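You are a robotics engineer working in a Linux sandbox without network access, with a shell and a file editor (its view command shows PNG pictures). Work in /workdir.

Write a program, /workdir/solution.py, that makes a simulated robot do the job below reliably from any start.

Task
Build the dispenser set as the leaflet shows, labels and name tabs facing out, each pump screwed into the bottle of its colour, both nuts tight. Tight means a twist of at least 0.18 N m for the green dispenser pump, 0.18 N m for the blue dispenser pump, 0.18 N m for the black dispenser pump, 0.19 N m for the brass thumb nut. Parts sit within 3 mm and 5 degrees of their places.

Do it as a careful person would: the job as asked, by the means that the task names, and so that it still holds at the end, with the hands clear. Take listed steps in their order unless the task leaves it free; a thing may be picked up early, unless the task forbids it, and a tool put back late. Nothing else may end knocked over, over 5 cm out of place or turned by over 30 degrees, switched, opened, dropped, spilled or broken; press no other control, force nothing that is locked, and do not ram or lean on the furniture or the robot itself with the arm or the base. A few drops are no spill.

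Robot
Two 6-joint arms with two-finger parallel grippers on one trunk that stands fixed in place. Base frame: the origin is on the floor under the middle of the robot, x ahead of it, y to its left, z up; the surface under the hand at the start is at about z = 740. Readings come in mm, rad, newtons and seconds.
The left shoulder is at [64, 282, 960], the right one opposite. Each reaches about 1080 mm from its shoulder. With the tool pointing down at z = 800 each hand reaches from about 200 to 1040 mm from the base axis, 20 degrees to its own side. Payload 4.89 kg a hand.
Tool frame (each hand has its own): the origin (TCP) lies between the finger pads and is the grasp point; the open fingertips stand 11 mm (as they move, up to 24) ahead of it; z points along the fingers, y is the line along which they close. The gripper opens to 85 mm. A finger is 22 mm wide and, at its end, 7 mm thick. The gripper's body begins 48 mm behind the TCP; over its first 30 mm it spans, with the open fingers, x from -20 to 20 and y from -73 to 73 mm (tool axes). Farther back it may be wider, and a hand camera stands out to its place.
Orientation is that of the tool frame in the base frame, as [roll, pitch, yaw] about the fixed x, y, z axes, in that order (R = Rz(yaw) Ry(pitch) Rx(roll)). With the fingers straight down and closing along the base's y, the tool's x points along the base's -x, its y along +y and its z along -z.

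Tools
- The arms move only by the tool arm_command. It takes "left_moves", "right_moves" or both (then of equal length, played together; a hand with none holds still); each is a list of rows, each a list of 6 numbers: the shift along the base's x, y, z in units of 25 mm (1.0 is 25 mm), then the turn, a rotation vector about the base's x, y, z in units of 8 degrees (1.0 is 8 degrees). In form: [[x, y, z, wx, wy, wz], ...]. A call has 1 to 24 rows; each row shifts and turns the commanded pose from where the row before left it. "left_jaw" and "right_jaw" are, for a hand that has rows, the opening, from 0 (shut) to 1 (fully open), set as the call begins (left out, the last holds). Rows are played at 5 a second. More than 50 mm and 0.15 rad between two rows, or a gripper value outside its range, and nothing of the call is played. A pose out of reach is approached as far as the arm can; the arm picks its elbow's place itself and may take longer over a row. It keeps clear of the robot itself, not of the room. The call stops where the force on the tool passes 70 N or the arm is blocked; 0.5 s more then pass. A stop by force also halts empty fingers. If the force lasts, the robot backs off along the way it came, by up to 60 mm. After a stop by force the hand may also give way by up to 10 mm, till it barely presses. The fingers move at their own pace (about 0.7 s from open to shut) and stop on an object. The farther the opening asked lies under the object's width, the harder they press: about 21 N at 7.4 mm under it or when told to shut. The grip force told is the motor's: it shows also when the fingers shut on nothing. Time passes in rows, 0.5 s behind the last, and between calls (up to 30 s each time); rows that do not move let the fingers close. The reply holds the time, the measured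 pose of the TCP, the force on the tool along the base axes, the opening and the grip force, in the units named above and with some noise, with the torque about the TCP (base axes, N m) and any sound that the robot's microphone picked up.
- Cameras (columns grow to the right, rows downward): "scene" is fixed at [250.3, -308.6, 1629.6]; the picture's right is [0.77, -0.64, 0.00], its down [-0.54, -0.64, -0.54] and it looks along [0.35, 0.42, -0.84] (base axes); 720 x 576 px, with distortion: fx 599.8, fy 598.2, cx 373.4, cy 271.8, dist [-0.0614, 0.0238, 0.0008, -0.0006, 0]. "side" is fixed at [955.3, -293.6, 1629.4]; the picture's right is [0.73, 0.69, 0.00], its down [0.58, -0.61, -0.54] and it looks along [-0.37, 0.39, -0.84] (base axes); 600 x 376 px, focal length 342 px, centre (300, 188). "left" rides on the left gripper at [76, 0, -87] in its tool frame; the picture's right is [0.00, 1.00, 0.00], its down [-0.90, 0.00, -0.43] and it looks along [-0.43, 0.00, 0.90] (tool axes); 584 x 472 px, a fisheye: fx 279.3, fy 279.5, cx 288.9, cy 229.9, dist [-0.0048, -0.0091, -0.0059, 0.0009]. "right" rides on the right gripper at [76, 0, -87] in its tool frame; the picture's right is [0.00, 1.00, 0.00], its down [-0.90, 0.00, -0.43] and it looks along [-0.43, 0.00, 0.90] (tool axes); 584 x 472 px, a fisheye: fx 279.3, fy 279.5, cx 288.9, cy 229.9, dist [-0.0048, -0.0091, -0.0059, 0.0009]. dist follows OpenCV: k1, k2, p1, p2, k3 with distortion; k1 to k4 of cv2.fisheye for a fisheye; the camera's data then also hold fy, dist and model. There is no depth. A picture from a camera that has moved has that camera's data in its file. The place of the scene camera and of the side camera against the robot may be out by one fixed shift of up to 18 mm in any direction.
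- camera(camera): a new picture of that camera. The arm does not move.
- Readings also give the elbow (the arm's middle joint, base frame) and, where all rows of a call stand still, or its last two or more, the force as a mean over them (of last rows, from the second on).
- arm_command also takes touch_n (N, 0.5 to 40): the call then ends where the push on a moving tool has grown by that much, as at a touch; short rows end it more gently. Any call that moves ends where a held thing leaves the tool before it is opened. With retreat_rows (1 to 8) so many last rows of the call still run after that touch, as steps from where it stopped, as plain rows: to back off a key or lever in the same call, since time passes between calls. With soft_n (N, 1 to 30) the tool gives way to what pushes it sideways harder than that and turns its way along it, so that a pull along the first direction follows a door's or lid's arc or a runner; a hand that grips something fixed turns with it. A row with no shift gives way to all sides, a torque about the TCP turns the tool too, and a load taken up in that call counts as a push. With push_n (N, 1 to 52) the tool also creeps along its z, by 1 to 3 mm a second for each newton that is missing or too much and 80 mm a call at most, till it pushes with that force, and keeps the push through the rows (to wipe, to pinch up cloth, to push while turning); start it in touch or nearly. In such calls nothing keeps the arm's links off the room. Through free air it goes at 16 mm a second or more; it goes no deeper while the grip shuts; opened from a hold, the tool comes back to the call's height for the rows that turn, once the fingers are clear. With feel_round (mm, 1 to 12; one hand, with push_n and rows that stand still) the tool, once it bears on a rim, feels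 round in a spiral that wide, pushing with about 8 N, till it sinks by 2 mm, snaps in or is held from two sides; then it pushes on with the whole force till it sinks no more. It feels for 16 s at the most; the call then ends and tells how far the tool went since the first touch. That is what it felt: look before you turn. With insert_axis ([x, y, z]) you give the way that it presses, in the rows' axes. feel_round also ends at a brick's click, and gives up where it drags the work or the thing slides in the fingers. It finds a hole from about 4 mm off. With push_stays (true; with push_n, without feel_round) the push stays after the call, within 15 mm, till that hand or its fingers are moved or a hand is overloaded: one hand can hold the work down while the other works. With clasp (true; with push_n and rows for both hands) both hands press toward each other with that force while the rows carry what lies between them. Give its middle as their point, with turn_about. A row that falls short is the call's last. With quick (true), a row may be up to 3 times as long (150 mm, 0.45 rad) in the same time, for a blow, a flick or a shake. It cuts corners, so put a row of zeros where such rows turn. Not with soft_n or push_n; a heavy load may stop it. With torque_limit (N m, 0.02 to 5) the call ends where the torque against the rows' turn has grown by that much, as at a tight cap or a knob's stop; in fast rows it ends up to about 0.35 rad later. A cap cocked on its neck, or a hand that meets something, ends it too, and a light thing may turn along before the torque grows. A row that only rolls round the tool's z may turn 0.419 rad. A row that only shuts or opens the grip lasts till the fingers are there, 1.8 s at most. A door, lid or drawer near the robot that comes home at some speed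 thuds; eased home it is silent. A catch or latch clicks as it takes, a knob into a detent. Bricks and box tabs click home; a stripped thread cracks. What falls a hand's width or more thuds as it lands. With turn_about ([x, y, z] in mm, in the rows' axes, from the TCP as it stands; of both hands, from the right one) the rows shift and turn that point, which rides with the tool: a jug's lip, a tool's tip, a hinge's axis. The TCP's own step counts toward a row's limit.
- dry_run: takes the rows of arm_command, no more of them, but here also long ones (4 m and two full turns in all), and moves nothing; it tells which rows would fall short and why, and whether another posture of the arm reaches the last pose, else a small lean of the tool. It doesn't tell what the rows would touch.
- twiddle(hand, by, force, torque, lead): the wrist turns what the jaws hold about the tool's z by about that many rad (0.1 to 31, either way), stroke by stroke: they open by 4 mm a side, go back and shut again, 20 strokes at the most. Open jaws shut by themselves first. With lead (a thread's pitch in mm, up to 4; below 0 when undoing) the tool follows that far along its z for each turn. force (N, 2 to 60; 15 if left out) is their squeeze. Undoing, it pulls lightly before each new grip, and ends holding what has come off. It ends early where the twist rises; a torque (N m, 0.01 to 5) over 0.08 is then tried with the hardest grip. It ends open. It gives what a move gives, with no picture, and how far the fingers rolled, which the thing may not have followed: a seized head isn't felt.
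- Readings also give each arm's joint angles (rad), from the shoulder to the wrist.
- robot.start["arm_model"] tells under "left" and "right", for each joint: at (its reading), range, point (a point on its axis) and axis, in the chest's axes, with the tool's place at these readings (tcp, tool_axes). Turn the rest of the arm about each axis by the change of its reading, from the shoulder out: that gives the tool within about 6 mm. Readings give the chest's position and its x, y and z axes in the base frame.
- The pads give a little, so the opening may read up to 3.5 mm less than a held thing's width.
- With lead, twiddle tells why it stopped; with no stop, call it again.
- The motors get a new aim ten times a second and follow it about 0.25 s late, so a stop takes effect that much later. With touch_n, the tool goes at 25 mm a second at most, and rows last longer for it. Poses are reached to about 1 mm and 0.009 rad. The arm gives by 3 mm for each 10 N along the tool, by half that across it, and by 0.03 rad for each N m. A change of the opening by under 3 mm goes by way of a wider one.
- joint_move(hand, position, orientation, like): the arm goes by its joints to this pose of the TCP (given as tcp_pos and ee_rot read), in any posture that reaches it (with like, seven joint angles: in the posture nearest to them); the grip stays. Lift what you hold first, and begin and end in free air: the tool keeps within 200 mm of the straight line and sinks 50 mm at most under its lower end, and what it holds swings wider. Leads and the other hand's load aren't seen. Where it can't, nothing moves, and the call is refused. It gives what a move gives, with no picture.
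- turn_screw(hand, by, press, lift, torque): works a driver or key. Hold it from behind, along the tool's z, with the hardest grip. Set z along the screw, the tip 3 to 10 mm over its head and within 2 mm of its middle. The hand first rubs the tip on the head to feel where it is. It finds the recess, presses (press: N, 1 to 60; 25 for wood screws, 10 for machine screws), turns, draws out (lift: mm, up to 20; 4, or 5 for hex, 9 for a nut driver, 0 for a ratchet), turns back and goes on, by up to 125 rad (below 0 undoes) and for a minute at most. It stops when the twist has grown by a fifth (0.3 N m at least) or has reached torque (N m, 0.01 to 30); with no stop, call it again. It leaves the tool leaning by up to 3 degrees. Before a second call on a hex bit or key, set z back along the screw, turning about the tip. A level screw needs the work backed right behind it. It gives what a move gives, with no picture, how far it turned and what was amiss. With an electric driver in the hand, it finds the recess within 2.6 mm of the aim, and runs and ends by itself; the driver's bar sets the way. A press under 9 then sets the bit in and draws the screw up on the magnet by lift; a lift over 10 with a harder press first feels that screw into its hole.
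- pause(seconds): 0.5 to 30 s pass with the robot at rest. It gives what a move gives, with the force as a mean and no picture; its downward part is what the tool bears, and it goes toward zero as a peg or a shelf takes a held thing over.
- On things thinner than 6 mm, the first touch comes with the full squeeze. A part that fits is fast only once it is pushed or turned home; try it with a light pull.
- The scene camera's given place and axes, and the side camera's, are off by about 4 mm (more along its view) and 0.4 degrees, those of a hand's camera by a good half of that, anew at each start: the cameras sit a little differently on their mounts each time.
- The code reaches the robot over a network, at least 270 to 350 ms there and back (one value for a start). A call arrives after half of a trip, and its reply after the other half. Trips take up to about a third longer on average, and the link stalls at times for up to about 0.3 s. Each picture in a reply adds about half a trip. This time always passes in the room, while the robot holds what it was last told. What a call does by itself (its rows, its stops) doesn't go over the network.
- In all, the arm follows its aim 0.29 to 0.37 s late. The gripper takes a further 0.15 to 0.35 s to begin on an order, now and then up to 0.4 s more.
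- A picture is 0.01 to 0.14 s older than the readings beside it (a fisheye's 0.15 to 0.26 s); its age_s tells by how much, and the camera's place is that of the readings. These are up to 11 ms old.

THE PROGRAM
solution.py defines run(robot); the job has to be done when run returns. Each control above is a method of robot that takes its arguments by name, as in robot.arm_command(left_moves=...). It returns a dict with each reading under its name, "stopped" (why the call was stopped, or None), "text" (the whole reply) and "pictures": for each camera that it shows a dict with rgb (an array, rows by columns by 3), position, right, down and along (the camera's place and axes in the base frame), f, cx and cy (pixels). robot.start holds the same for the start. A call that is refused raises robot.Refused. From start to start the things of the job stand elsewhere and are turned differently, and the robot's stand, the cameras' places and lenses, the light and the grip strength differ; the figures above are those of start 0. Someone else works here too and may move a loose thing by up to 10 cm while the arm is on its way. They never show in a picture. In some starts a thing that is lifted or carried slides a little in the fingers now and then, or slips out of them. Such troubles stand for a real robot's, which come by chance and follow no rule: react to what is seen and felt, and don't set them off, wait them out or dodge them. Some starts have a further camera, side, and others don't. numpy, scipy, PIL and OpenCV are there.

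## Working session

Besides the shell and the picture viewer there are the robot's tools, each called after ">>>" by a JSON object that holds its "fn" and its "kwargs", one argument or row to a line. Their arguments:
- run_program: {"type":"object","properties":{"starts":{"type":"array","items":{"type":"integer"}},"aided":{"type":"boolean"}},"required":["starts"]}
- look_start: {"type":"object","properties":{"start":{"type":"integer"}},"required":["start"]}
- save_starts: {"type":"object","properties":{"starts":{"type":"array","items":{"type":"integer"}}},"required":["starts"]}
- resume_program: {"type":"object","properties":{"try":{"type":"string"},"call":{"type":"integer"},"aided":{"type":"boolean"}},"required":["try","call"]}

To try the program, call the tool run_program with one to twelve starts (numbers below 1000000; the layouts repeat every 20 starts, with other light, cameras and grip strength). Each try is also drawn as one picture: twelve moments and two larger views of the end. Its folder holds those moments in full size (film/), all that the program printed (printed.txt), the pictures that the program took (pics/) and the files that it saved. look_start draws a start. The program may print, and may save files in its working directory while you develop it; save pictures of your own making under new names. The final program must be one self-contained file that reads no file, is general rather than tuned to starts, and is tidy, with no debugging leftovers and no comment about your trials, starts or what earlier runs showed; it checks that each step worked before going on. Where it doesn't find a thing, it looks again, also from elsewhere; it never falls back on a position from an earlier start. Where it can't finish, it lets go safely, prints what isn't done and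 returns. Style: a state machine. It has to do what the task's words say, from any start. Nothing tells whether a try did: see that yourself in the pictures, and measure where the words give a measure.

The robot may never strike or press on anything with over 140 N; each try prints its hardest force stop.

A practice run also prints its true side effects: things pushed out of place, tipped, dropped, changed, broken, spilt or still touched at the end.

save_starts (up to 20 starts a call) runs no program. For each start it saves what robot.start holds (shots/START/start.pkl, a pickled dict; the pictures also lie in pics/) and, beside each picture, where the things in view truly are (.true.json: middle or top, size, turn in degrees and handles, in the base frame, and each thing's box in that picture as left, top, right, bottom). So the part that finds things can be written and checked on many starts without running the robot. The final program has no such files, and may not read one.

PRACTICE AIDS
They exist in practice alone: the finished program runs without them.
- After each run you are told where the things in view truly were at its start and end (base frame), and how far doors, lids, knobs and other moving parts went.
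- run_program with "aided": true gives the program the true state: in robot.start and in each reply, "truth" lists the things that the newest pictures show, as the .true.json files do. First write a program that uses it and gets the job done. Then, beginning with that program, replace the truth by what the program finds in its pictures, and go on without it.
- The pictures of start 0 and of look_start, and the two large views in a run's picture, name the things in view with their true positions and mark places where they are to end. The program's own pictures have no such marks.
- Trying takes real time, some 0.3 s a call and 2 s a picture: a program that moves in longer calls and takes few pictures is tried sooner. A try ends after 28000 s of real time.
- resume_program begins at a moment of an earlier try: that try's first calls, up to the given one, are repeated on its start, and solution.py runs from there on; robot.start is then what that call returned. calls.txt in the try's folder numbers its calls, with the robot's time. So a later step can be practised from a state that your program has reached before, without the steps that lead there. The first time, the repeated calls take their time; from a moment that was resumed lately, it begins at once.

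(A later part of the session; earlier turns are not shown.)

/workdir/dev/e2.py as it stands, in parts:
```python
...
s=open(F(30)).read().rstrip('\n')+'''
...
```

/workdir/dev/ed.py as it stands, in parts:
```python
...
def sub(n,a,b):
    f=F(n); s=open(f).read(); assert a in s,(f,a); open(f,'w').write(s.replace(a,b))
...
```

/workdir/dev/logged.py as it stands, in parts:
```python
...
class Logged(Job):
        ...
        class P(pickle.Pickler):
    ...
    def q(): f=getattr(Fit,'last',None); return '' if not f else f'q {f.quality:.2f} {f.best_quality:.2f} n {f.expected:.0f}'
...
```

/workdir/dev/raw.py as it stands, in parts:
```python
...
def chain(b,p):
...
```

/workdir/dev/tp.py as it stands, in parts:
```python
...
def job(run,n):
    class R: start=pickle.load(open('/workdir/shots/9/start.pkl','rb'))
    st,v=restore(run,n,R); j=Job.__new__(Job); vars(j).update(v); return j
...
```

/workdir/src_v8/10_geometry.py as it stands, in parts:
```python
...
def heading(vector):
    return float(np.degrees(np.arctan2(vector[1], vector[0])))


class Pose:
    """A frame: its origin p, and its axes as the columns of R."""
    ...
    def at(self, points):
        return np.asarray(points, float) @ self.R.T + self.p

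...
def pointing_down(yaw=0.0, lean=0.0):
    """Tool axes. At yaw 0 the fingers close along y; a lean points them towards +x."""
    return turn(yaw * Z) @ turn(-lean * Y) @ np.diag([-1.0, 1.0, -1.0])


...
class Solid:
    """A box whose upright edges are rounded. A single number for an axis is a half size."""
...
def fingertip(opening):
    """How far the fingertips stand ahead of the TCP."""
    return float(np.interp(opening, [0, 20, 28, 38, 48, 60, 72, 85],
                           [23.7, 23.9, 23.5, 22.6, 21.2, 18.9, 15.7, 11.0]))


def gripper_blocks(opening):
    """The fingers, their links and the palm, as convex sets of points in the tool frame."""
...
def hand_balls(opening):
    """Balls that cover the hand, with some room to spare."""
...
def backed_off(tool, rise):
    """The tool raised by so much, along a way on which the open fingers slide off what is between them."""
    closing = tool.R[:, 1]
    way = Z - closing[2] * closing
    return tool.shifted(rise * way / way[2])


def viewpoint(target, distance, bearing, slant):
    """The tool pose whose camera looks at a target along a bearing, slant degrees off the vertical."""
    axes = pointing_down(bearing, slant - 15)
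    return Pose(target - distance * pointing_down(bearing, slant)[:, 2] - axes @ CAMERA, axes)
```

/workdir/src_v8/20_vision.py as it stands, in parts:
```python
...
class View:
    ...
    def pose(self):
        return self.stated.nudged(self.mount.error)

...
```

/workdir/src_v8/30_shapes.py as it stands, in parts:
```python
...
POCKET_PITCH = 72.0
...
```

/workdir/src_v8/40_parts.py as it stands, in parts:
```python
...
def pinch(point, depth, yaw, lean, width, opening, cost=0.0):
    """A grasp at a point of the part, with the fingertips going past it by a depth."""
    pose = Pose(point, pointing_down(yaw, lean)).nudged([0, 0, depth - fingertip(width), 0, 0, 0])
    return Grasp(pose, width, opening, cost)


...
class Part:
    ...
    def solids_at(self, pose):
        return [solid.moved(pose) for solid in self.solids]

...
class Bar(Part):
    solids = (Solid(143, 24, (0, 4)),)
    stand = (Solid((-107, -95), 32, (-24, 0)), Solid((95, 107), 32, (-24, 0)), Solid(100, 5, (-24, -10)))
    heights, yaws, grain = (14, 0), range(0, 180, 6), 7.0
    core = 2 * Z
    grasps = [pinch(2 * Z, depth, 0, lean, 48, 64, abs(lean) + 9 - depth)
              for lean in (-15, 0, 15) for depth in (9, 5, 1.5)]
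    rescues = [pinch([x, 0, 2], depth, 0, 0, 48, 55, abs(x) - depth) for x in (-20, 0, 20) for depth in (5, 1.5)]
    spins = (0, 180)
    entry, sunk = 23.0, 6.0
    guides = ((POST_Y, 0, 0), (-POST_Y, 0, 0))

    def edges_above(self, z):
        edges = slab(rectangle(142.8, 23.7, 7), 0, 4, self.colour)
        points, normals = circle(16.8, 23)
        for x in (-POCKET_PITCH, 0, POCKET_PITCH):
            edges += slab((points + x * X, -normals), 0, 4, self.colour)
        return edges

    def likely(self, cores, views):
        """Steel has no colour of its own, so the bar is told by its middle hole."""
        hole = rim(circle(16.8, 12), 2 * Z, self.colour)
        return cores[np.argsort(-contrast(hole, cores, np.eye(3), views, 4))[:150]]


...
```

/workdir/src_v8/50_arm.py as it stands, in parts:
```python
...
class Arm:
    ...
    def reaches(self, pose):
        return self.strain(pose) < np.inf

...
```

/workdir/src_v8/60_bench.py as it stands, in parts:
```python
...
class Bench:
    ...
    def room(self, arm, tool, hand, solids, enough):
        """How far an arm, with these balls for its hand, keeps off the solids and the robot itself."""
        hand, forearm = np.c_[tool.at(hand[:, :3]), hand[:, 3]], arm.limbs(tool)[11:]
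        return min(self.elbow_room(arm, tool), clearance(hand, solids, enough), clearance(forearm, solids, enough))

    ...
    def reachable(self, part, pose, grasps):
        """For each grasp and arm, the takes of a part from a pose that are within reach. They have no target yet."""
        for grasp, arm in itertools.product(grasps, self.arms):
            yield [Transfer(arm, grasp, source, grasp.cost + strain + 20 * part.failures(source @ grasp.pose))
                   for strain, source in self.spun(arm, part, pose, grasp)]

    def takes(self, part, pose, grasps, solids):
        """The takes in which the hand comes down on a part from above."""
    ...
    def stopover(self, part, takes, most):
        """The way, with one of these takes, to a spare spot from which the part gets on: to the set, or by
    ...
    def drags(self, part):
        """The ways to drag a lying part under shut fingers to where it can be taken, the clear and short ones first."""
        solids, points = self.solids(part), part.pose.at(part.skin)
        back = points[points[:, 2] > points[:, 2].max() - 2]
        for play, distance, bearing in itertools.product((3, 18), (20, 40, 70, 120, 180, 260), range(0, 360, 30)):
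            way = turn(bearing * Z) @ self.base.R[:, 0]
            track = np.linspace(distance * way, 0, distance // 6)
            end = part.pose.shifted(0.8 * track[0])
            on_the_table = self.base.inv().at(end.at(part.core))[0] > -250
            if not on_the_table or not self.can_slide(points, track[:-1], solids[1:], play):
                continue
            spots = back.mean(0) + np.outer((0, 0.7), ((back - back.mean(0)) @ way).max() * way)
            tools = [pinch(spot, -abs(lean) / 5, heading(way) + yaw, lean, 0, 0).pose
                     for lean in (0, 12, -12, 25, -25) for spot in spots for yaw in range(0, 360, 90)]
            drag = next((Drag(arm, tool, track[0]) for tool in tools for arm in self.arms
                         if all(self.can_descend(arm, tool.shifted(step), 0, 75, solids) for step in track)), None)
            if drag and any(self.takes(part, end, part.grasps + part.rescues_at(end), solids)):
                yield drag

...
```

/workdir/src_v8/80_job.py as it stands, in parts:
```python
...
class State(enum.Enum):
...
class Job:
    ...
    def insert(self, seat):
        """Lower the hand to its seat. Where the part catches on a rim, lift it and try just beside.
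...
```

```bash
cd /workdir && sed -n 1960,2442p solution.py
```

```text
                part.seen_at(part.pose)
                part.measured, part.seated, self.just_found = True, self.sits(part, part.pose), part
                if part.taken:
                    self.follow_neighbours(views)
                return State.CHOOSE
        self.setbacks[part] += 0 if part.dead_ends else MOST_SETBACKS // 3
        part.dead_ends = []
        raise Setback(f"the {part.name} is nowhere to be seen")

    def guesses(self):
        """Where the part is thought to be, then what is seen near its last place, then further off."""
        part, bench = self.part, self.bench
        if part.pose:
            yield part.pose
        spots = [bench.base.at([x, y, 0]) for x, y in SEARCH_SPOTS]
        if part.last_seen is not None:
            last = np.r_[part.last_seen[:2], bench.table]
            spots = [last] + sorted(spots, key=lambda spot: length(spot - last))
        views = []
        for spot in spots:
            views += self.look_for_part(spot + 25 * Z, 290, 35 if isinstance(part, Bottle) else 22, 70)
            if len(views) > 1:
                yield from sightings(bench, part, views, disc(spot, 200, part.grain))

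    def follow_neighbours(self, views):
        """A part that fell or was dragged may have pushed the bar or the trough aside."""
        outline = balls(self.part.pose.at(self.part.skin), 0)
        for other in self.bench.parts:
            if isinstance(other, (Bar, Trough)) and other.pose and not other.taken:
                if clearance(outline, other.solids_at(other.pose), 20) < 20:
                    other.seen_at(measure(self.bench, other, views) or other.pose)

    def look_for_part(self, *where):
        solids, decoys = self.bench.solids(self.part), self.bench.decoys(self.part)
        return [view.heed(solids, decoys) for view in self.look_round(*where, solids)]

    # ---- PICK: look again from just above the part, take it and lift it out ----

    def pick(self):
        part, bench = self.part, self.bench
        its_turn = all(other.finished for other in bench.parts[:bench.parts.index(part)])
        part.in_the_way = False
        self.transfer = len(part.failed_takes) < 3 and ((its_turn and bench.delivery(part, part.pose))
                                                        or bench.detour(part, part.pose) or bench.extraction(part))
        if not self.transfer:
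            return State.DRAG
        arm, grasp, part.pose, _, target, way_in, _ = self.transfer
        part.failed_takes.append(part.pose @ grasp.pose)
        self.use(arm)
        if length(part.pose.at(part.middle) - part.set_on.at(part.middle)) < 15 or way_in.any():
            self.travel(self.over((part.pose @ grasp.pose).shifted(way_in)), grasp.opening)
        else:
            part.pose = self.last_look(grasp)
        tool = part.pose @ grasp.pose
        arm.move(self.over(tool.shifted(way_in), 10), speed=60)
        if way_in.any():
            self.reach_down(tool.shifted(way_in))
        self.reach_down(tool)
        self.close_on(grasp.width)
        self.hold = grasp.pose.inv().shifted(arm.pose.step_to(tool)[:3] * [1, 0, 1])
        part.taken, part.measured, part.failed_takes = True, False, []
        self.lift_out()
        return State.PLACE if part.is_near(target, part.set_on) else State.SET_DOWN

    def lift_out(self):
        """A fallen pump is lifted by feel, and put back if its tube snags."""
        part, arm, take = self.part, self.arm, self.transfer
        trail = [arm.aim]
        for shift in filter(np.any, (take.way_in, *take.way_out)):
            self.bear(shift, 5)
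            trail.append(arm.aim)
        lifted = arm.aim.at_height(max(trail[0].p[2] + part.lift, arm.aim.p[2] + 5))
        if isinstance(part, Pump) and part.pose.tilt > 60 and self.bear(lifted.p - arm.aim.p, 4 + part.snags):
            arm.move(*reversed(trail), speed=40)
            self.let_go()
            part.snags += 1
            raise Setback(f"the {part.name} is caught on something")
        arm.move(lifted, speed=60)

    def last_look(self, grasp):
        """Go over the part and give its pose as seen from there. A standing bottle's band only shows aslant.

        What hardly shows from above is trusted to be where a second close look has just found it.
        """
        part, arm = self.part, self.arm
        over = self.over(part.pose @ grasp.pose)
        found_again = self.just_found is part and len(part.failed_takes) > 1
        if isinstance(part, Bottle) and part.pose.tilt < 3:
            aslant = over.R[2, 0] < 0.05
            self.travel(over if aslant else self.over(Pose(part.pose.p, pointing_down(over.yaw + 180))), grasp.opening)
            fit = Fit(part.edges, part.pose, [arm.look()], [3, 3, 0, 0, 0, 0])
            if found_again or (fit.quality > 0.3 and length(fit.pose.p - part.pose.p) < 3):
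                self.travel(over)
                return part.pose
        else:
            self.travel(over, grasp.opening)
            fit = fit_level(part, part.pose, [arm.look().heed(self.bench.solids(part), ())], (10, 7, 4, 2.5, 2))
            if fit.quality > 0.72 and part.is_near(fit.pose, part.pose):
                return fit.pose
            if found_again or (self.just_found is part and (fit.expected < 20 or fit.quality > 0.3)):
                return part.pose
        raise Setback(f"the {part.name} is not where it was")

    # ---- DRAG: slide a lying part that can't be taken to where it can ----

    def drag(self):
        """The fingers press on the part's back, or hook into the bar's middle hole."""
        part = self.part
        self.setbacks[part] += 1
        part.failed_takes = part.failed_takes[-1:]
        drag = part.top(part.pose) - part.bottom(part.pose) < 60 and next(self.bench.drags(part), None)
        if not drag:
            if not self.bench.mark_hindrance(part):
                part.dead_ends.append(part.pose.at(part.core))
            raise Setback(f"no hand can take the {part.name}")
        arm, tool, shift = drag
        self.use(arm)
        self.travel(self.over(tool), 0)
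        if arm.feel(tool.p - 4 * Z - arm.aim.p, 2):
            arm.play([arm.aim] * 3 + arm.line(arm.aim, arm.aim.shifted(shift), 25),
                     push_n=min(3 + self.setbacks[part], 9), insert_axis=[0, 0, -1])
        elif isinstance(part, Bar):
            arm.feel(shift, 8, speed=25)
        else:
            raise Setback(f"the {part.name} is not where it was")
        part.seen_at(part.pose.shifted(shift))
        part.measured, self.set_nudged = False, True
        self.rise()
        return State.FIND

    # ---- PLACE: carry the part to its place in the set, feel it in and let go ----

    def place(self):
        part = self.part
        target = self.follow_base([self.carry()]) @ self.transfer.target
        self.transfer = self.transfer._replace(target=target)
        if isinstance(part, Pump):
            target = Pose(np.r_[self.bench.partner(part, Bottle).pose.at(84 * Z)[:2], target.p[2]], target.R)
        self.set_nudged = True
        if isinstance(part, Trough):
            self.lay_in(target @ self.hold.inv())
        else:
            self.insert(target @ self.hold.inv())
        self.let_go()
        part.pose, part.seated, part.turned = target, True, 0.0
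        return State.CHECK

    def carry(self):
        """Bring the part over its target and see how it sits in the fingers. Gives that view."""
        arm, part, bench, hold = self.arm, self.part, self.bench, self.hold
        solids, sagged = bench.solids(part), hold.shifted(-part.sag * arm.aim.R[2])
        hand = np.vstack([hand_balls(round(arm.opening)), *(balls(way.at(part.skin), 0) for way in (hold, sagged))])
        lowest = arm.aim.p[2] + bench.table + OVER_FLAT_PARTS - part.bottom(arm.aim @ hold)
        target = self.transfer.target.shifted(max(part.lift, OVER_THE_TARGET) * Z) @ hold.inv()
        route = bench.route(arm, target, hand, solids, lowest, lambda tool: bench.hazard(tool.at(hold.p), solids))
        arm.move(*route, speed=150)
        if not self.holding(self.transfer.grasp.width):
            raise Setback(f"the {part.name} has slipped")
        view = arm.look()
        self.hold = hold_in(view, part, hold)
        if length(hold.step_to(self.hold)[3:]) > 10:
            raise Setback(f"the {part.name} has swung in the fingers")
        return view

    def lower(self, height, force, speed=15):
        """Lower the hand to a height, or till its load touches something. Gives the height it got to."""
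        self.bear((height - self.arm.aim.p[2]) * Z, force, speed)
        return self.arm.pose.p[2]

    def insert(self, seat):
        """Lower the hand to its seat. Where the part catches on a rim, lift it and try just beside.

        A bottle or the trough that can't be moved aside is in already: it hangs lower in the fingers than was seen.
        """
        part, arm, floor = self.part, self.arm, seat.p[2]
        arm.move(seat.at_height(arm.aim.p[2] - 4), speed=60)
        rim = floor + (14 if isinstance(part, Pump) else part.entry)
        if self.lower(rim, 3, speed=25) > rim + 6:
            raise Setback(f"the {part.name} meets something on its way in")
        untried = disc(np.zeros(3), 2.6, 0.6)
        for attempt in range(12):
            spot = seat.shifted(untried[0]).at_height(arm.aim.p[2] + 4 * (attempt > 0))
            if attempt:
                arm.move(arm.aim.at_height(spot.p[2]), spot, speed=40)
            arm.settle(spot, self.hold.at(part.guides))
            enclosed = attempt > 0 and arm.pressed and isinstance(part, (Bottle, Trough))
            caught = self.lower(floor - 8, 6) > floor + part.sunk
            tried = (arm.pose.p - seat.p) * [1, 1, 0]
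            if caught and attempt % 4 == 0 and not isinstance(part, (Pump, Trough)):
                arm.play([arm.aim] * 3, push_n=8, feel_round=3, insert_axis=[0, 0, -1])
            if enclosed or arm.pose.p[2] < floor + part.sunk:
                return
            untried = untried[1:][length(untried[1:] - tried) > 1.0]
            if not len(untried):
                break
        raise Setback(f"the {part.name} does not go in")

    def lay_in(self, seat):
        """The trough is held by one end. That end goes in first; drawn to its wall and wagged, the other follows."""
        arm, inward = self.arm, unit(((seat @ self.hold).p - seat.p) * [1, 1, 0])
        self.insert(seat.shifted(1.5 * inward))
        arm.play([arm.aim.shifted(-back * inward).turned(angle * Z)
                  for back, angle in np.repeat([(3, 0), (2, 1.2), (2, -1.2), (2, 0)], 3, axis=0)])

    # ---- SET_DOWN: put the part on a spare spot, to be taken anew from there ----

    def set_down(self):
        part, target = self.part, self.transfer.target
        self.carry()
        seat = target @ self.hold.inv()
        if isinstance(part, Pump) and part.is_near(target, part.stored_at):
            arrived = self.feed_into_rack(seat)
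        else:
            arrived = self.lower(seat.p[2] - 10 - part.sag, 4, speed=25) < seat.p[2] + 12 + part.sag / 2
        if not arrived:
            self.bench.strays += part.solids_at(target)
            raise Setback(f"the {part.name} can't be set down here")
        self.bench.strays.clear()
        self.let_go()
        self.setbacks[part] += 1
        if self.set_nudged:
            self.measure_set()
        return State.FIND

    def feed_into_rack(self, seat):
        """Get the tube of a pump, which may hang askew, into its rack, then its body. Tells whether they went in."""
        arm = self.arm

        def left():
            return arm.pose.p[2] - seat.p[2]

        def probe(start, end):
            arm.move(arm.aim.at_height(start.p[2]), start, speed=60)
            arm.feel(end.at_height(seat.p[2] - 9).p - start.p, 3.5, speed=25)
            return left()

        if not any(probe(seat.shifted(shift), seat) < 45 for shift in disc(117 * Z, 13, 6)):
            return False
        starts = map(seat.shifted, disc((left() + 6) * Z, 5, 2.5))
        return left() < 9 or any(probe(start, start) < 9 for start in starts)

    # ---- CHECK: see that the part sits in its place ----

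    def check(self):
        part = self.part
        seen = self.seen_in_set(part, [self.arm.look()]) if part.thread and not part.tight else None
        if not self.sits(part, seen):
            seen = self.seen_in_set(part, self.look_at_set(part))
        if not self.sits(part, seen):
            later = self.bench.parts[self.bench.parts.index(part) + 1:]
            if not part.turned and (isinstance(part, (Trough, Tab)) or not any(other.seated for other in later)):
                part.pose, part.seated = seen, False
            raise Setback(f"the {part.name} does not sit in its place")
        if isinstance(part, Bottle):
            part.pose = seen
        if part.thread and not part.tight:
            return State.SCREW
        if isinstance(part, Pump):
            part.pose = level(*part.pose.p, seen.yaw)
            return State.STRAIGHTEN
        if isinstance(part, Bar):
            self.measure_set()
        part.finished = True
        return State.CHOOSE

    def look_at_set(self, part):
        if isinstance(part, Bottle):
            views = self.look_round(part.goal.at([0, 0, 70]), 200, 55, 30)
        else:
            views = self.look_round(part.goal.at(part.core), 200, 35, 45)
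        if views:
            self.follow_base(views)
            self.set_nudged = False
        return views

    def seen_in_set(self, part, views):
        """The pose in which the views show a part that has been put in, or None."""
        if not views:
            return None
        fit = max((fit_free(part, pose, views, 0.25) for pose in part.ways_to_sit()), key=lambda fit: fit.quality)
        if fit.best_quality < (0.5 if isinstance(part, Tab) else 0.4):
            return None
        return part.right_way_round(fit.pose, views, part.pose) if isinstance(part, (Bottle, Tab)) else fit.pose

    def sits(self, part, pose):
        """Whether that is the part's place for now. A bottle's last few degrees are left to STRAIGHTEN."""
        if not pose:
            return False
        place = part.goal if part.tight else part.set_on.shifted(-part.pitch * part.turned / 360 * Z)
        askew = 0 if part.thread else abs(wrap(pose.yaw - place.yaw, 360 / len(part.spins)))
        raised = abs(pose.at(part.guides)[:, 2] - place.p[2]).max()
        leeway = 30 if isinstance(part, Bottle) else 5
        return max(length(pose.p - place.p), raised) < 3 and pose.tilt < 5 and askew < leeway

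    def measure_set(self):
        """See where the base and the bottles are after a nudge: the pumps have to hit their necks."""
        bottles = self.bench.every(Bottle)
        views = self.look_at_set(bottles[1])
        for bottle in bottles:
            seen = bottle.seated and self.seen_in_set(bottle, views)
            if self.sits(bottle, seen):
                bottle.pose = seen

    # ---- SCREW: turn a nut or a pump down, stroke by stroke, till it is tight ----

    def screw(self):
        part = self.part
        arm, grasp = self.go_over_thread(), part.turning
        while part.turned < part.thread + 720:
            self.take_thread()
            first = arm.posture(arm.pose).roll
            part.tight = self.stroke()
            angle = first - arm.posture(arm.pose).roll
            part.turned += angle
            height = max(part.pose.p[2] - part.pitch * angle / 360, part.goal.p[2])
            if part.tight and isinstance(part, Pump):
                arm.twist(-BOTTLE_PLAY, step=5, rest=2)
                angle -= BOTTLE_PLAY
            part.pose = part.pose.turned(-angle * Z).at_height(height)
            arm.grip(grasp.opening)
            if part.tight or isinstance(part, Pump):
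                self.rise()
            if part.tight:
                return State.CHECK
        part.turned = 0.0
        raise Setback(f"the {part.name} does not get tight")

    def go_over_thread(self):
        part = self.part
        over = self.over(part.pose @ part.turning.pose)
        self.use(max(self.arms, key=lambda arm: min(arm.posture(over).spare, 30) + (arm is self.arm)))
        self.travel(self.over(self.wound_back()), part.turning.opening)
        return self.arm

    def wound_back(self):
        """The grasp on a threaded part that leaves the wrist the most room to turn it clockwise."""
        part, arm = self.part, self.arm
        tools = [part.pose.turned(yaw * Z) @ part.turning.pose for yaw in part.turning_yaws]
        limit = ROLL_LIMIT - (2 if part.turned < part.thread - 60 else BOTTLE_PLAY + 5)
        return max((tool for tool in tools if arm.posture(tool).roll < limit), key=lambda tool: arm.posture(tool).roll)

    def take_thread(self):
        arm, tool, width = self.arm, self.wound_back(), self.part.turning.width
        arm.twist(arm.posture(arm.aim).roll - arm.posture(tool).roll)
        if arm.pose.p[2] > tool.p[2] + 5:
            self.reach_down(tool)
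        else:
            arm.settle(tool, across=1.3, up=1.0)
        self.close_on(width)

    def stroke(self):
        """Turn the held part as far as the wrist goes, slowly near its seat. Tells whether it got tight."""
        part, arm = self.part, self.arm

        def left():
            return arm.posture(arm.aim).roll + ROLL_LIMIT

        if part.turned == 0:
            arm.play([arm.aim.shifted(-1.2 * Z)])
        end = arm.posture(arm.aim).roll - (part.thread - 70 - part.turned)
        for _ in range(40):
            if left() < 4 or arm.torque > 0.1:
                break
            free = min(arm.posture(arm.aim).roll - end, left())
            if free > 5:
                stop = arm.twist(free, pitch=part.pitch, rest=2, torque_limit=0.15)
            else:
                stop = arm.twist(min(left(), 60), step=3, pitch=part.pitch, rest=2, torque_limit=0.1)
            if stop and left() > 7:
                arm.twist(4, step=2.1, rest=2)
        return self.tighten(left())

    def tighten(self, room):
        """Turn on in small steps till the twist, as a mean of three readings, is well over what is asked.

        Where the fingers slip before that, a smaller margin will do.
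        """
        twists, most = [], 0.0
        for _ in range(int(min(room, 80) / 2)):
            self.arm.twist(2, rest=2)
            twists.append(self.arm.torque)
            most = max(most, sum(twists[-3:]) / 3)
            if most > TIGHT_NM + 0.09:
                return True
        return most > TIGHT_NM + 0.05

    # ---- STRAIGHTEN: a bottle turns along with its pump, so turn its label back to the front ----

    def straighten(self):
        """Where the nozzle has ended a little askew, it shares that with the label."""
        pump = self.part
        bottle = self.bench.partner(pump, Bottle)
        for attempt in range(4):
            seen = self.seen_in_set(bottle, self.look_at_set(bottle))
            if not seen:
                break
            bottle.pose = seen
            if abs(bottle.askew) > 2.8:
                angle = np.clip(bottle.askew, -BOTTLE_PLAY, BOTTLE_PLAY)
            elif attempt == 0 and 3.5 < abs(pump.askew) < 9:
                angle = np.clip((pump.askew + bottle.askew) / 2, -2.2, 2.2)
            else:
                pump.finished = True
                return State.CHOOSE
            arm = self.go_over_thread()
            self.take_thread()
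            arm.twist(angle, step=3, rest=2)
            pump.pose = pump.pose.turned(-angle * Z)
            arm.grip(pump.turning.opening)
            self.rise()
        raise Setback(f"the label of the {bottle.name} does not face out")

    # ---- REVIEW: look the whole set over, and check again what seems amiss ----

    def review(self):
        views = self.look_round(self.bench.base.at([-30, 0, 70]), 250, 45, 35)
        self.reviewed = True
        for part in self.bench.parts:
            seen = self.seen_in_set(part, views)
            if not self.sits(part, seen):
                part.finished = False
            elif isinstance(part, Bottle) and abs(wrap(seen.yaw - part.goal.yaw)) > 3.5:
                self.bench.partner(part, Pump).finished = False
        return State.CHOOSE

    # ---- RECOVER: back off, and try again with a fresh look ----

    def recover(self):
        arm, part = self.arm, self.part
        if not part:
            arm.move(arm.aim.at_height(arm.parking.p[2]), arm.parking)
            return State.SURVEY
        if self.hold and arm.grip(0) > 1:
            return self.keep_load()
        if self.hold:
            part.pose, part.last_seen = None, (arm.pose @ self.hold).at(part.core)
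            self.hold, self.set_nudged = None, True
        part.measured = False
        arm.grip(arm.opening + LETTING_GO)
        back = -45 * arm.aim.R[:, 2]
        arm.feel(back if self.bench.elbow_room(arm, arm.aim.shifted(back)) > 0 else back[2] * Z, 10, speed=25)
        self.travel(arm.parking)
        if self.set_nudged:
            self.measure_set()
        return State.CHOOSE

    def keep_load(self):
        """The part is still in the fingers, maybe only just. Have it set down, if there is a spot for it."""
        arm, part, take = self.arm, self.part, self.transfer
        if not self.holding(take.grasp.width):
            self.hold = self.hold.shifted(-part.sag * arm.aim.R[2])
        clear = (take.target @ self.hold.inv()).p[2] + max(part.lift, OVER_THE_TARGET)
        arm.move(arm.aim.at_height(max(clear, arm.aim.p[2] + 5)), speed=40)
        take = take._replace(grasp=take.grasp._replace(pose=self.hold.inv(), width=round(arm.opening)))
        self.transfer = self.bench.into_the_open(part, arm.aim @ self.hold, [take]) or take
        return State.PLACE if part.is_near(self.transfer.target, part.set_on) else State.SET_DOWN

    # ---- the end: empty hands, out of the way, and a word on what is left ----

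    def finish(self):
        for deed in (self.put_load_down, self.withdraw) if self.bench else ():
            try:
                deed()
            except (Setback, self.robot.Refused) as trouble:
                print(f"END: {trouble}")
        left = [part.name for part in self.bench.parts if not part.finished] if self.bench else ["everything"]
        print(f"Not done: {', '.join(left)}." if left else "The dispenser set is built.")

    def put_load_down(self):
        if self.hold and self.recover() is State.SET_DOWN:
            self.set_down()

    def withdraw(self):
        arm = self.arm
        if self.hold:
            arm.feel((self.bench.table - arm.aim.p[2]) * Z, 4, speed=25)
            self.let_go()
        arm.grip(arm.opening + LETTING_GO)
        self.travel(arm.parking)


def run(robot):
    Job(robot).run()
```

```bash
cd /workdir && export OMP_NUM_THREADS=1 OPENBLAS_NUM_THREADS=1 && cat dev/tp.py dev/ed.py && ls src && time python3 dev/tp.py 036:921:386 036:936:314
```

```text
import sys; sys.path.insert(0,'/workdir/dev')
from logged import *
def job(run,n):
    class R: start=pickle.load(open('/workdir/shots/9/start.pkl','rb'))
    st,v=restore(run,n,R); j=Job.__new__(Job); vars(j).update(v); return j
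for a in sys.argv[1:]:
    r,s,n=a.split(':'); j=job(f'{r}_start{s}',int(n)); B,p=j.bench,j.part; print(a,p.name,p.pose,'rack',B.rack)
    for name,f in (('delivery',lambda:B.delivery(p,p.pose)),('detour',lambda:B.detour(p,p.pose)),('extraction',lambda:B.extraction(p)),('drag',lambda:next(B.drags(p),None))):
        t0=time.time(); t=f()
        if t and name!='drag': print('  ',name,t.arm.side,'w',t.grasp.width,'c',t.grasp.cost,'tool',t.source@t.grasp.pose,'in',t.way_in,'out',t.way_out,'to',t.target,f'{time.time()-t0:.0f}s')
        else: print('  ',name,t and (t.arm.side,t.tool,t.shift),f'{time.time()-t0:.0f}s')
        if t: break
import glob
def F(n): return glob.glob(f'/workdir/src/{n}*')[0] if isinstance(n,int) else '/workdir/'+n
def sub(n,a,b):
    f=F(n); s=open(f).read(); assert a in s,(f,a); open(f,'w').write(s.replace(a,b))
def between(n,a,b,new):
    f=F(n); s=open(f).read(); i=s.index(a); j=s.index(b,i+1) if b else len(s); open(f,'w').write(s[:i]+new+s[j:])
10_geometry.py
20_vision.py
30_shapes.py
40_parts.py
50_arm.py
60_bench.py
70_finding.py
80_job.py
036:921:386 locking bar [567.9, -4.9, 739.5] yaw -89.6 tilt 0.0 rack [609.4, -327.1, 854.5] yaw 90.9 tilt 0.0
   delivery None 0s
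   detour None 0s
   extraction None 1s
   drag None 1s
036:936:314 right nut [741.6, -173.5, 753.5] yaw -128.2 tilt 180.0 rack [680.3, -269.5, 854.5] yaw 92.1 tilt 0.0
   delivery None 0s
   detour None 3s
   extraction None 3s
   drag None 41s
real	0m49.466s
user	0m49.191s
sys	0m0.212s
```

```bash
cd /workdir && export OMP_NUM_THREADS=1 OPENBLAS_NUM_THREADS=1 && sed -n 1,80p dev/logged.py && cat dev/build && cat dev/hooks.py | head -120; grep -n "DRAG\|no hand\|nowhere\|Not done" runs/036_start921/printed.txt | head -20;  grep -n "DRAG\|no hand\|nowhere\|Not done" runs/036_start936/printed.txt | head -20
```

```text
"""Development wrapper: the real Job, with a log. The truth is only written to the log."""
from core import *
import core,io,traceback
from rec import Rec
from aid import myname,tpose
SCREW=True; RESUME=None; HOOK=None; LIMIT=2400; SKIP=False
class Logged(Job):
    def __init__(s,robot):
        robot.start.setdefault('arm_model',pickle.load(open('/workdir/shots/6/start.pkl','rb'))['arm_model'])
        super().__init__(Rec(robot)); s.t0=time.time()
    def true(s,part,near):
        ts=[t for t in s.robot.now if myname(t["name"])==part.name or ('nut' in t['name'] and 'nut' in part.name)]
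        return min(ts,key=lambda t:length(np.array(t['centre'])-near)) if ts else None
    def tell(s,w,part,pose):
        t=s.true(part,pose.p if pose else part.goal.p)
        s.robot.note('  BELIEF',w,part.name,pose,'| TRUE',t and (tpose(t),t['tilt']))
    def step(s,state):
        s.robot.tag=f"{state.name} {s.part.name if s.part and state is not State.CHOOSE else ''}"
        s.robot.note('STATE',s.robot.tag,s.robot.last['time_s'],round(time.time()-s.t0),round(time.process_time()))
        s.dump(state)
        if time.time()-s.t0>LIMIT: print('WATCHDOG'); return State.END
        if state is State.SCREW and not SCREW: s.part.finished=True; s.reviewed=True; return State.CHOOSE
        try: return super().step(state)
        except (Setback,s.robot.Refused) as e: s.robot.note('SETBACK',e); print(f'#{s.robot.n}',end=' '); raise
    def dump(s,state):
        class P(pickle.Pickler):
            def persistent_id(_,o):
                if o is s.robot: return 'robot'
                if isinstance(o,View): return 'none'
                if isinstance(o,dict) and 'time_s' in o: return 'reply'
        b=io.BytesIO(); P(b).dump((state,vars(s)))
        with open('states.pkl','ab') as f: pickle.dump((s.robot.n,b.getvalue()),f)
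    def resume(s,run,n):
        state,v=restore(run,n,s.robot); vars(s).update(v); s.t0=time.time(); s.robot.n=n
        s.dump=lambda st: None
        def first(): del s.survey,s.dump; s.cal(); return state
        s.survey=first
    def cal(s): pickle.dump(dict(base=(s.bench.base.p,s.bench.base.R),left=s.arms[0].mount.error,right=s.arms[1].mount.error,offset=[a.offset for a in s.arms]),open('cal.pkl','wb'))
    def take_stock(s,views):
        s.robot.note('BASE',s.bench.base,round(Fit.last.quality,2),[a.mount.error for a in s.arms],[a.offset for a in s.arms]); s.cal()
        super().take_stock(views)
        keep=s.robot.now; s.robot.now=[t for P in s.robot.shots for t in P['truth'] or ()]
        for p in s.bench.parts: s.tell('stock m=%d'%p.measured,p,p.pose)
        s.robot.now=keep
    def guesses(s):
        for g in super().guesses(): s.tell('guess',s.part,g); yield g
    def close_on(s,w):
        if s.robot.tag.startswith('PICK'): t=s.transfer; s.robot.note('  TRANSFER',t.arm.side,'w',t.grasp.width,'tool',t.source@t.grasp.pose,'to',t.target,'tool',t.target@t.grasp.pose)
        super().close_on(w)
    def last_look(s,g):
        try: o=super().last_look(g)
        except Setback: s.tell('over-miss',s.part,s.part.pose); raise
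        s.tell('over',s.part,o); return o
    def seen_in_set(s,p,v):
        o=super().seen_in_set(p,v); s.tell('set',p,o); return o
def restore(run,n,robot):
    with open(glob.glob(f'/workdir/runs/{run}*/states.pkl')[0],'rb') as f:
        got=None
        while f.peek(1):
            k,b=pickle.load(f)
            if k==n: got=b
    class U(pickle.Unpickler):
        def find_class(s,m,n):
            if run<'017' and n in('Transfer','Rest'): return type(n,(),{'__new__':lambda c,*a: object.__new__(c)})
            return super().find_class(m,n)
        def persistent_load(_,k): return {'robot':robot,'none':None,'reply':robot.start}[k]
    return U(io.BytesIO(got)).load()
def spy(j):
    fi=Fit.__init__
    def init(s,*a,**k): fi(s,*a,**k); Fit.last=s
    Fit.__init__=init
    def q(): f=getattr(Fit,'last',None); return '' if not f else f'q {f.quality:.2f} {f.best_quality:.2f} n {f.expected:.0f}'
    m,h,t=core.measure,core.hold_in,j.tell
    def measure(b,p,v):
        o=m(b,p,v)
        if len(v)>1: j.tell('measure',p,o)
        return o
    def hold_in(v,p,hold):
        o=h(v,p,hold); j.tell('held'+(' SLID' if o is not hold else ''),p,v.tool@o); j.robot.note('  HOLDFIT',(v.tool@hold).step_to(Fit.last.pose),'EXP',v.tool@hold); return o
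    core.measure,core.hold_in=measure,hold_in
#!/bin/bash
cd /workdir
if [ "$1" = dev ]; then
printf "import sys; sys.path.insert(0,'/workdir/dev')\nimport logged\n$2\nrun=logged.run\n" > solution.py
else
cat src/*.py > solution.py
fi
python3 -c "import ast;ast.parse(open('solution.py').read())"
"""Development only: drop parts on purpose to get pictures of fallen parts; test that threads stay tight."""
from logged import *
import logged,os,re,random
def start_no():
    m=re.search(r'start(\d+)',os.getcwd()); return int(m[1]) if m else None
def drop(s,rng):
    arm,part=s.arm,s.part
    def move(*route,**k):
        del arm.move
        tr=[arm.aim,*route]
        poses=[p for a,b in zip(tr,tr[1:]) if length(a.step_to(b))>.01 for p in arm.line(a,b,150)]
        k=rng.randint(1,max(len(poses)-2,1)); k0=max(k-2,0)
        if k0: arm.play(poses[:k0])
        s.robot.note('DROP',part.name,poses[k-1]@s.hold)
        if isinstance(part,Bottle) and rng.random()<.6: arm.move(arm.aim.shifted(10*Z).turned(28*turn(rng.uniform(0,360)*Z)@X)); arm.grip(70)
        else: arm.play(poses[k0:k+2],arm.opening+8)
        arm.move(arm.aim.shifted(40*Z))
        raise Setback('DROP '+part.name)
    arm.move=move
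    try: s.carry()
    finally: arm.__dict__.pop('move',None)
class Drops(Logged):
    P=(.3,.3,.3,.3,.6,.6,.5,.5,.5,.5,.5,.5,.5); MOST=9
    def take_stock(s,v):
        super().take_stock(v); r=s.rng=random.Random()
        s.drop={p.name for p,q in zip(s.bench.parts,s.P) if r.random()<q}; s.reviewed=True
    def place(s):
        if s.part.name in s.drop: s.drop.remove(s.part.name); s.force=s.rng.random()<.6; drop(s,s.rng)
        return super().place()
    force=False
    def step(s,state):
        if state is State.PICK and s.force:
            s.force=False; p=s.part
            if p.top(p.pose)<s.bench.table+50 and p.bottom(p.pose)<s.bench.table+2: state=State.DRAG; s.setbacks[p]-=1
        if state is State.SCREW: s.part.finished=True; return State.CHOOSE
        if state is State.CHOOSE and s.part and not s.part.finished and s.setbacks[s.part]>=s.MOST:
            p=s.part; print('SKIP',p.name); p.finished=True
            if isinstance(p,Bottle): s.bench.partner(p,Pump).finished=True
            if isinstance(p,Bar): s.bench.parts[4].finished=s.bench.parts[5].finished=True
        return super().step(state)
class Tight(Logged):
    def review(s):
        out=super().review()
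        for p in s.bench.parts[4:9:2]:
            s.part=p; s.robot.note('STATE RETIGHT',p.name); arm=s.go_over_thread(); arm.look(); s.tell('before',p,p.pose)
            if isinstance(p,Pump): s.tell('before',s.bench.partner(p,Bottle),p.pose)
            s.take_thread(); ok=s.tighten(50); arm.grip(p.turning.opening); s.rise(); arm.look(); s.tell('after %s'%ok,p,p.pose)
            if isinstance(p,Pump): s.tell('after',s.bench.partner(p,Bottle),p.pose)
        return State.END
def mixed(robot):
    n=start_no(); print('cwd',os.getcwd()[-30:])
    return (Data if (n%2 if n is not None else random.random()<.5) else Tight)(robot)
class Nuts(Logged):
    def yaw(s):
        s.robot.camera(camera=s.arm.side); t=s.true(s.part,s.part.goal.p); return t and t.get('yaw')
    def tighten(s,room):
        tw=s.arm.twist; L=[]
        def twist(*a,**k):
            o=tw(*a,**k); L.append(f'{s.arm.torque:.2f}/{s.yaw()}/w{s.arm.opening:.1f}'); return o
        s.arm.twist=twist; y=s.yaw()
        try: return super().tighten(room)
        finally: del s.arm.twist; s.robot.note('TIGHTEN',s.part.name,f'z{s.arm.pose.p[2]:.1f} g{s.arm.reading("grip_force"):.0f}',y,*L)
    def choose(s):
        if not s.bench.parts[5].finished: return super().choose()
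        for p in s.bench.parts[4:6]:
            s.part=p; s.robot.note('STATE RETIGHT',p.name); arm=s.go_over_thread()
            s.take_thread(); ok=s.tighten(20); arm.grip(p.turning.opening); s.rise()
        return State.END
class One(Logged):
    FORCE=0
    def step(s,state):
        if state is State.CHOOSE and s.part and s.part.finished or state is State.SCREW: return State.END
        if state is State.PICK and One.FORCE: One.FORCE-=1; state=State.DRAG
        return super().step(state)
class Plain(Logged):
    """Goes on from a plain run, just after part UPTO was let go of in the set."""
    RUN,START,UPTO,SIDE=None,0,0,1; LAST=None
    def survey(s):
        B=sv.bench_for(s.START,s.UPTO); views,fit,ns=sv.survey_views(B,s.RUN,s.START); os.chdir(here)
        for a,b in zip(s.arms,B.arms):
            a.mount.error=b.mount.error; v=a.look(); P=B.st['pictures'][a.side]
        s.bench=Bench(fit.pose,s.arms); s.arm=s.arms[s.SIDE]
        for i,(p,q) in enumerate(zip(s.bench.parts,B.parts)):
            p.seen_at(q.stored_at.shifted((fit.pose.p[2]-740)*Z))
            if i<=s.UPTO: p.pose=p.goal if i<s.UPTO else p.set_on; p.seated=p.taken=True; p.finished=p.tight=i<s.UPTO; p.turned=p.thread*p.tight; p.last_seen=p.pose.at(p.core)
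        for arm in (s.arms[s.SIDE],s.arms[1-s.SIDE]):
            s.use(arm); V=[]
            for yaw in (-60,0,60): s.travel(fit.pose@Pose([-150,0,300],pointing_down(yaw))); V.append(arm.look())
            arm.calibrate(V)
        s.part=s.bench.parts[s.UPTO]; return State.CHECK
    def choose(s):
        return State.END if s.bench.parts[s.LAST or s.UPTO].finished else super().choose()
class Lost(Plain):
    """Goes on from a plain run, just after part UPTO fell near NEAR."""
    NEAR=None
    def survey(s):
        super().survey(); p=s.part; p.seated=False; p.pose=None; p.last_seen=np.array(s.NEAR,float); return State.CHOOSE
class PumpDrops(Drops):
    P=(.1,.1,.1,.1,.15,.15,1,1,1,.15,.15,.15,.15)
    def take_stock(s,v):
        super().take_stock(v); s.again={p.name for p in s.bench.parts[6:9] if s.rng.random()<.4}
    def place(s):
        n=s.part.name
        if n not in s.drop and n in s.again: s.again.remove(n); s.drop.add(n)
        try: return super().place()
        finally: s.force=False
    def step(s,state):
        if state is State.CHOOSE and all(p.finished for p in s.bench.parts[:9]): return State.END
        return super().step(state)
class AllDrops(Drops):
    P=(.3,.3,.3,.3,.5,.4,.45,.45,.45,.4,.4,.4,.4); MOST=10
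    def place(s):
        try: return super().place()
        finally: s.force=False
5:#386 DRAG: no hand can take the locking bar
6:#399 DRAG: no hand can take the locking bar
7:#421 DRAG: no hand can take the locking bar
8:#433 DRAG: no hand can take the locking bar
9:#455 DRAG: no hand can take the locking bar
15:Not done: black name tab, blue name tab, green name tab.
3:#314 DRAG: no hand can take the right nut
4:#327 DRAG: no hand can take the right nut
5:#425 FIND: the right nut is nowhere to be seen
6:#449 DRAG: no hand can take the right nut
7:#462 DRAG: no hand can take the right nut
11:Not done: blue pump, green pump, drip trough, black name tab, blue name tab, green name tab.
```

```bash
cd /workdir && export OMP_NUM_THREADS=1 OPENBLAS_NUM_THREADS=1 && cat dev/core.py | head -20 && python3 - <<'E'
import sys; sys.path.insert(0,'dev')
from ed import *
sub(40,'''    solids = (Solid(143, 24, (0, 4)),)
''','''    solids = (Solid(143, (-24, -13), (0, 4)), Solid(143, (13, 24), (0, 4)),
              *(Solid(web, 24, (0, 4)) for web in ((-143, -85), (-59, -13), (13, 59), (85, 143))))
''')
sub(40,'''    rescues = [pinch([x, 0, 2], depth, 0, 0, 48, 55, abs(x) - depth) for x in (-20, 0, 20) for depth in (5, 1.5)]
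''','''    rescues = ([pinch([x, 0, 2], depth, 0, 0, 48, 55, abs(x) - depth) for x in (-20, 0, 20) for depth in (5, 1.5)]
               + [pinch([x, 0, 2], 1.5, 90, 0, 46, 62, 40) for x in (-POCKET_PITCH / 2, POCKET_PITCH / 2)])
''')
sub(60,'''            tools = [pinch(spot, -abs(lean) / 5, heading(way) + yaw, lean, 0, 0).pose
                     for lean in (0, 12, -12, 25, -25) for spot in spots for yaw in range(0, 360, 90)]
''','''            tools = [pressing_on(spot, heading(way) + yaw, lean)
                     for lean in (0, 12, -12, 25, -25, 40, -40) for spot in spots for yaw in range(0, 360, 90)]
''')
sub(10,'''def viewpoint(''','''def pressing_on(point, yaw, lean):
    """The tool pose in which the lowest edge of the shut fingers is on a point."""
    return Pose(point, pointing_down(yaw, lean)) @ Pose([-10 * np.sign(lean), 0, -fingertip(0)])


def viewpoint(''')
E
python3 - <<'E'
import sys; sys.path.insert(0,'/workdir/dev')
from core import *
for lean in (0,12,-12,40,-40):
    t=pressing_on(np.zeros(3),0,lean); P=t.at(np.vstack(gripper_blocks(0))); print(lean,P[P[:,2].argmin()].round(1))
E
time python3 dev/tp.py 036:921:386 036:936:314
```

```text
import glob,pickle,sys,time
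for _f in sorted(glob.glob('/workdir/src/*.py')): exec(compile(open(_f).read(),_f,'exec'))
from vw import load,mont
np.set_printoptions(precision=2,suppress=True,linewidth=160)
def toolof(r,h): return Pose(r[h+'_tcp_pos'],Rotation.from_euler('xyz',r[h+'_ee_rot']).as_matrix())
def mkview(P,M): 
    h=P['cam']; v=View(P,M[h],toolof(P['read'],h),P['read'][h+'_width']); v.P=P; return v
def disp(v): return np.clip(v.rgb*190,0,255).astype(np.uint8)
def draw(v,items=(),fits=(),box=None,s=2):
    im=disp(v); im[v.sight==0]=im[v.sight==0]//2+np.array([40,0,40],np.uint8)
    x0,y0=0,0
    if box is not None:
        c=v.project(np.array(box[0],float)); w=box[1]; x0,y0=int(c[0]-w),int(c[1]-w)
        im=cv2.warpAffine(im,np.float32([[1,0,-x0],[0,1,-y0]]),(2*w,2*w))
    im=cv2.resize(im,None,fx=s,fy=s,interpolation=cv2.INTER_CUBIC)
    def pt(p,c):
        for u in p: cv2.circle(im,tuple(int(round(a)) for a in (u-[x0,y0]+.5)*s-.5),1 if s>1 else 0,c,-1)
    for e,pose in items:
        pt(v.project(pose.at(e.point[e.showing(pose.inv().at(v.pose.p))])),(255,0,0))
    for f in fits:
0 [11.  0.  0.]
12 [-1.   0.  -0.2]
-12 [ 1.   0.  -0.2]
40 [-0.8  0.  -0.6]
-40 [ 0.8  0.  -0.6]
036:921:386 locking bar [567.9, -4.9, 739.5] yaw -89.6 tilt 0.0 rack [609.4, -327.1, 854.5] yaw 90.9 tilt 0.0
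   delivery None 0s
   detour right w 46 c 40 tool [568.1, -40.9, 761.5] yaw -179.6 tilt 180.0 in [0. 0. 0.] out () to [518.7, -1.5, 753.5] yaw -82.2 tilt 0.0 0s
036:936:314 right nut [741.6, -173.5, 753.5] yaw -128.2 tilt 180.0 rack [680.3, -269.5, 854.5] yaw 92.1 tilt 0.0
   delivery None 0s
   detour None 3s
   extraction None 2s
   drag None 56s
real	1m2.336s
user	1m2.140s
sys	0m0.140s
```

```bash
cd /workdir && export OMP_NUM_THREADS=1 OPENBLAS_NUM_THREADS=1 && cat > /tmp/t1.py <<'E'
import sys; sys.argv=sys.argv[:1]; sys.path.insert(0,'/workdir/dev')
from tp import *
j=job('036_start936',314); B,p=j.bench,j.part
print(B.base,[(q.name,q.pose,q.seated) for q in B.parts])
solids=B.solids(p); points=p.pose.at(p.skin); back=points[points[:,2]>points[:,2].max()-2]; c=back.mean(0); print(c)
for lean in (0,12,-12,25,-25,40,-40,55,-55):
    row=[]
    for yaw in range(0,360,15):
        t=pressing_on(c,yaw,lean); a=B.arms[1]
        g=min(B.room(a,backed_off(t,z),hand_balls(0),solids,10) for z in (0,15,30,45,60,75)) if a.reaches(t) else -99
        row.append(round(g))
    print(lean,row)
print('grasps')
around=solids+p.solids_at(p.pose); best=[]
import itertools
for take in itertools.chain(*B.reachable(p,p.pose,p.grasps+p.rescues)):
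    t=take.source@take.grasp.pose; g=B.room(take.arm,t,hand_balls(take.grasp.opening),solids,5)
    best.append((round(g,1),take.arm.side,take.grasp.width,take.grasp.opening,str(t)))
for b in sorted(best)[::-1][:8]: print(b)
E
python3 /tmp/t1.py
```

```text
[735.2, 0.3, 739.5] yaw 0.0 tilt 0.0 [('black bottle', [735.5, -72.0, 745.1] yaw -88.8 tilt 0.3, True), ('blue bottle', [735.8, 0.6, 745.0] yaw -92.1 tilt 0.3, True), ('green bottle', [735.8, 72.3, 744.9] yaw -91.0 tilt 0.1, True), ('locking bar', [735.2, 0.3, 853.5] yaw -90.0 tilt 0.0, True), ('left nut', [735.1, 128.3, 863.5] yaw -10.0 tilt 0.0, True), ('right nut', [741.6, -173.5, 753.5] yaw -128.2 tilt 180.0, np.False_), ('black pump', [680.3, -269.5, 854.5] yaw -88.0 tilt 0.0, False), ('blue pump', [610.2, -272.1, 854.5] yaw -87.3 tilt 0.0, False), ('green pump', [750.4, -266.9, 854.5] yaw -87.2 tilt 0.0, False), ('drip trough', [494.4, 25.7, 739.5] yaw 92.0 tilt 0.0, False), ('black name tab', [507.4, 244.0, 744.5] yaw -96.3 tilt 0.0, False), ('blue name tab', [587.0, 235.7, 744.5] yaw -96.3 tilt 0.0, False), ('green name tab', [547.3, 239.9, 744.5] yaw -96.3 tilt 0.0, False)]
[ 742.13 -173.12  753.52]
0 [-9, -6, -8, -6, -6, -3, -11, -11, -5, -6, -6, -8, -99, -99, -8, -6, -5, -1, -12, -12, -4, -5, -6, -8]
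12 [-8, -7, -6, -10, -8, -8, -10, -12, -8, -5, -6, -6, -99, -99, -8, -7, -6, -8, -14, -14, -6, -6, -9, -10]
-12 [-8, -8, -7, -7, -6, -6, -6, -6, -6, -6, -8, -7, -99, -99, -6, -6, -6, -8, -5, -8, -7, -5, -6, -6]
25 [-10, -5, -8, -10, -12, -8, -11, -11, -8, -7, -6, -13, -99, -99, -7, -7, -8, -8, -21, -20, -6, -9, -8, -9]
-25 [-6, -8, -7, -9, -7, -13, -14, -14, -6, -8, -7, -9, -99, -99, -7, -8, -8, -8, -11, -11, -8, -7, -7, -7]
40 [-6, -7, -20, -31, -28, -22, -10, -11, -12, -16, -34, -45, -99, -99, -99, -16, -15, -15, -21, -20, -15, -14, -25, -14]
-40 [-40, -99, -21, -12, -15, -16, -22, -22, -17, -14, -25, -14, -99, -99, -20, -31, -28, -22, -12, -12, -12, -8, -21, -35]
55 [-4, -8, -28, -44, -22, -12, -11, -11, -15, -53, -99, -99, -99, -99, -99, -99, -99, -22, -26, -23, -22, -22, -31, -17]
-55 [-99, -99, -99, -99, -99, -23, -26, -23, -23, -22, -31, -17, -99, -99, -28, -44, -22, -12, -11, -12, -15, -53, -99, -99]
grasps
(np.float64(1.4), 'left', 14, 20, '[733.0, -175.3, 774.4] yaw 11.8 tilt 135.0')
(np.float64(1.4), 'left', 14, 20, '[733.0, -175.3, 774.4] yaw -168.2 tilt 135.0')
(np.float64(0.3), 'left', 14, 20, '[732.8, -173.8, 774.4] yaw 1.8 tilt 135.0')
(np.float64(0.3), 'left', 14, 20, '[732.8, -173.8, 774.4] yaw -178.2 tilt 135.0')
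(np.float64(-1.6), 'right', 14, 20, '[733.0, -175.3, 774.4] yaw -168.2 tilt 135.0')
(np.float64(-2.3), 'right', 27, 34, '[741.6, -173.5, 765.1] yaw 51.8 tilt 180.0')
(np.float64(-2.3), 'right', 27, 34, '[741.6, -173.5, 765.1] yaw 51.8 tilt 180.0')
(np.float64(-2.3), 'left', 27, 34, '[741.6, -173.5, 765.1] yaw 51.8 tilt 180.0')
```

```bash
cd /workdir && python3 - <<'E'
import sys; sys.path.insert(0,'dev')
from ed import *
sub(60,"for lean in (0, 12, -12, 25, -25, 40, -40) for spot","for lean in (0, 12, -12, 25, -25) for spot")
E
cat >> dev/hooks.py <<'E'
class Holes(Logged):
    def take_stock(s,v):
        super().take_stock(v); s.todo=['table','stand','drag']
    def choose(s):
        B=s.bench; bar=B.parts[3]
        if not s.todo: return State.END
        w=s.todo.pop(0); print('TODO',w,bar.pose,B.parts[4].pose)
        if w=='drag':
            po=core.pressing_on; core.pressing_on=lambda p,y,l: po(p,y,l or 25)
            s.part=B.parts[4]; s.todo=['end']; return State.DRAG
        if w=='end': return State.END
        s.part=bar; B.strays=[Solid((3000,3001),1,1)]*(w=='table')
        B.detour=lambda part,pose,most=None: B.stopover(part,list(B.takes(part,pose,part.rescues[-2:],B.solids(part))),0)
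        return State.PICK
    def close_on(s,w):
        try: super().close_on(w)
        finally: print('CLOSED',w,s.arm.opening)
E
dev/build dev "import hooks; logged.HOOK=hooks.Holes; logged.LIMIT=300"
```

```text
(no output)
```

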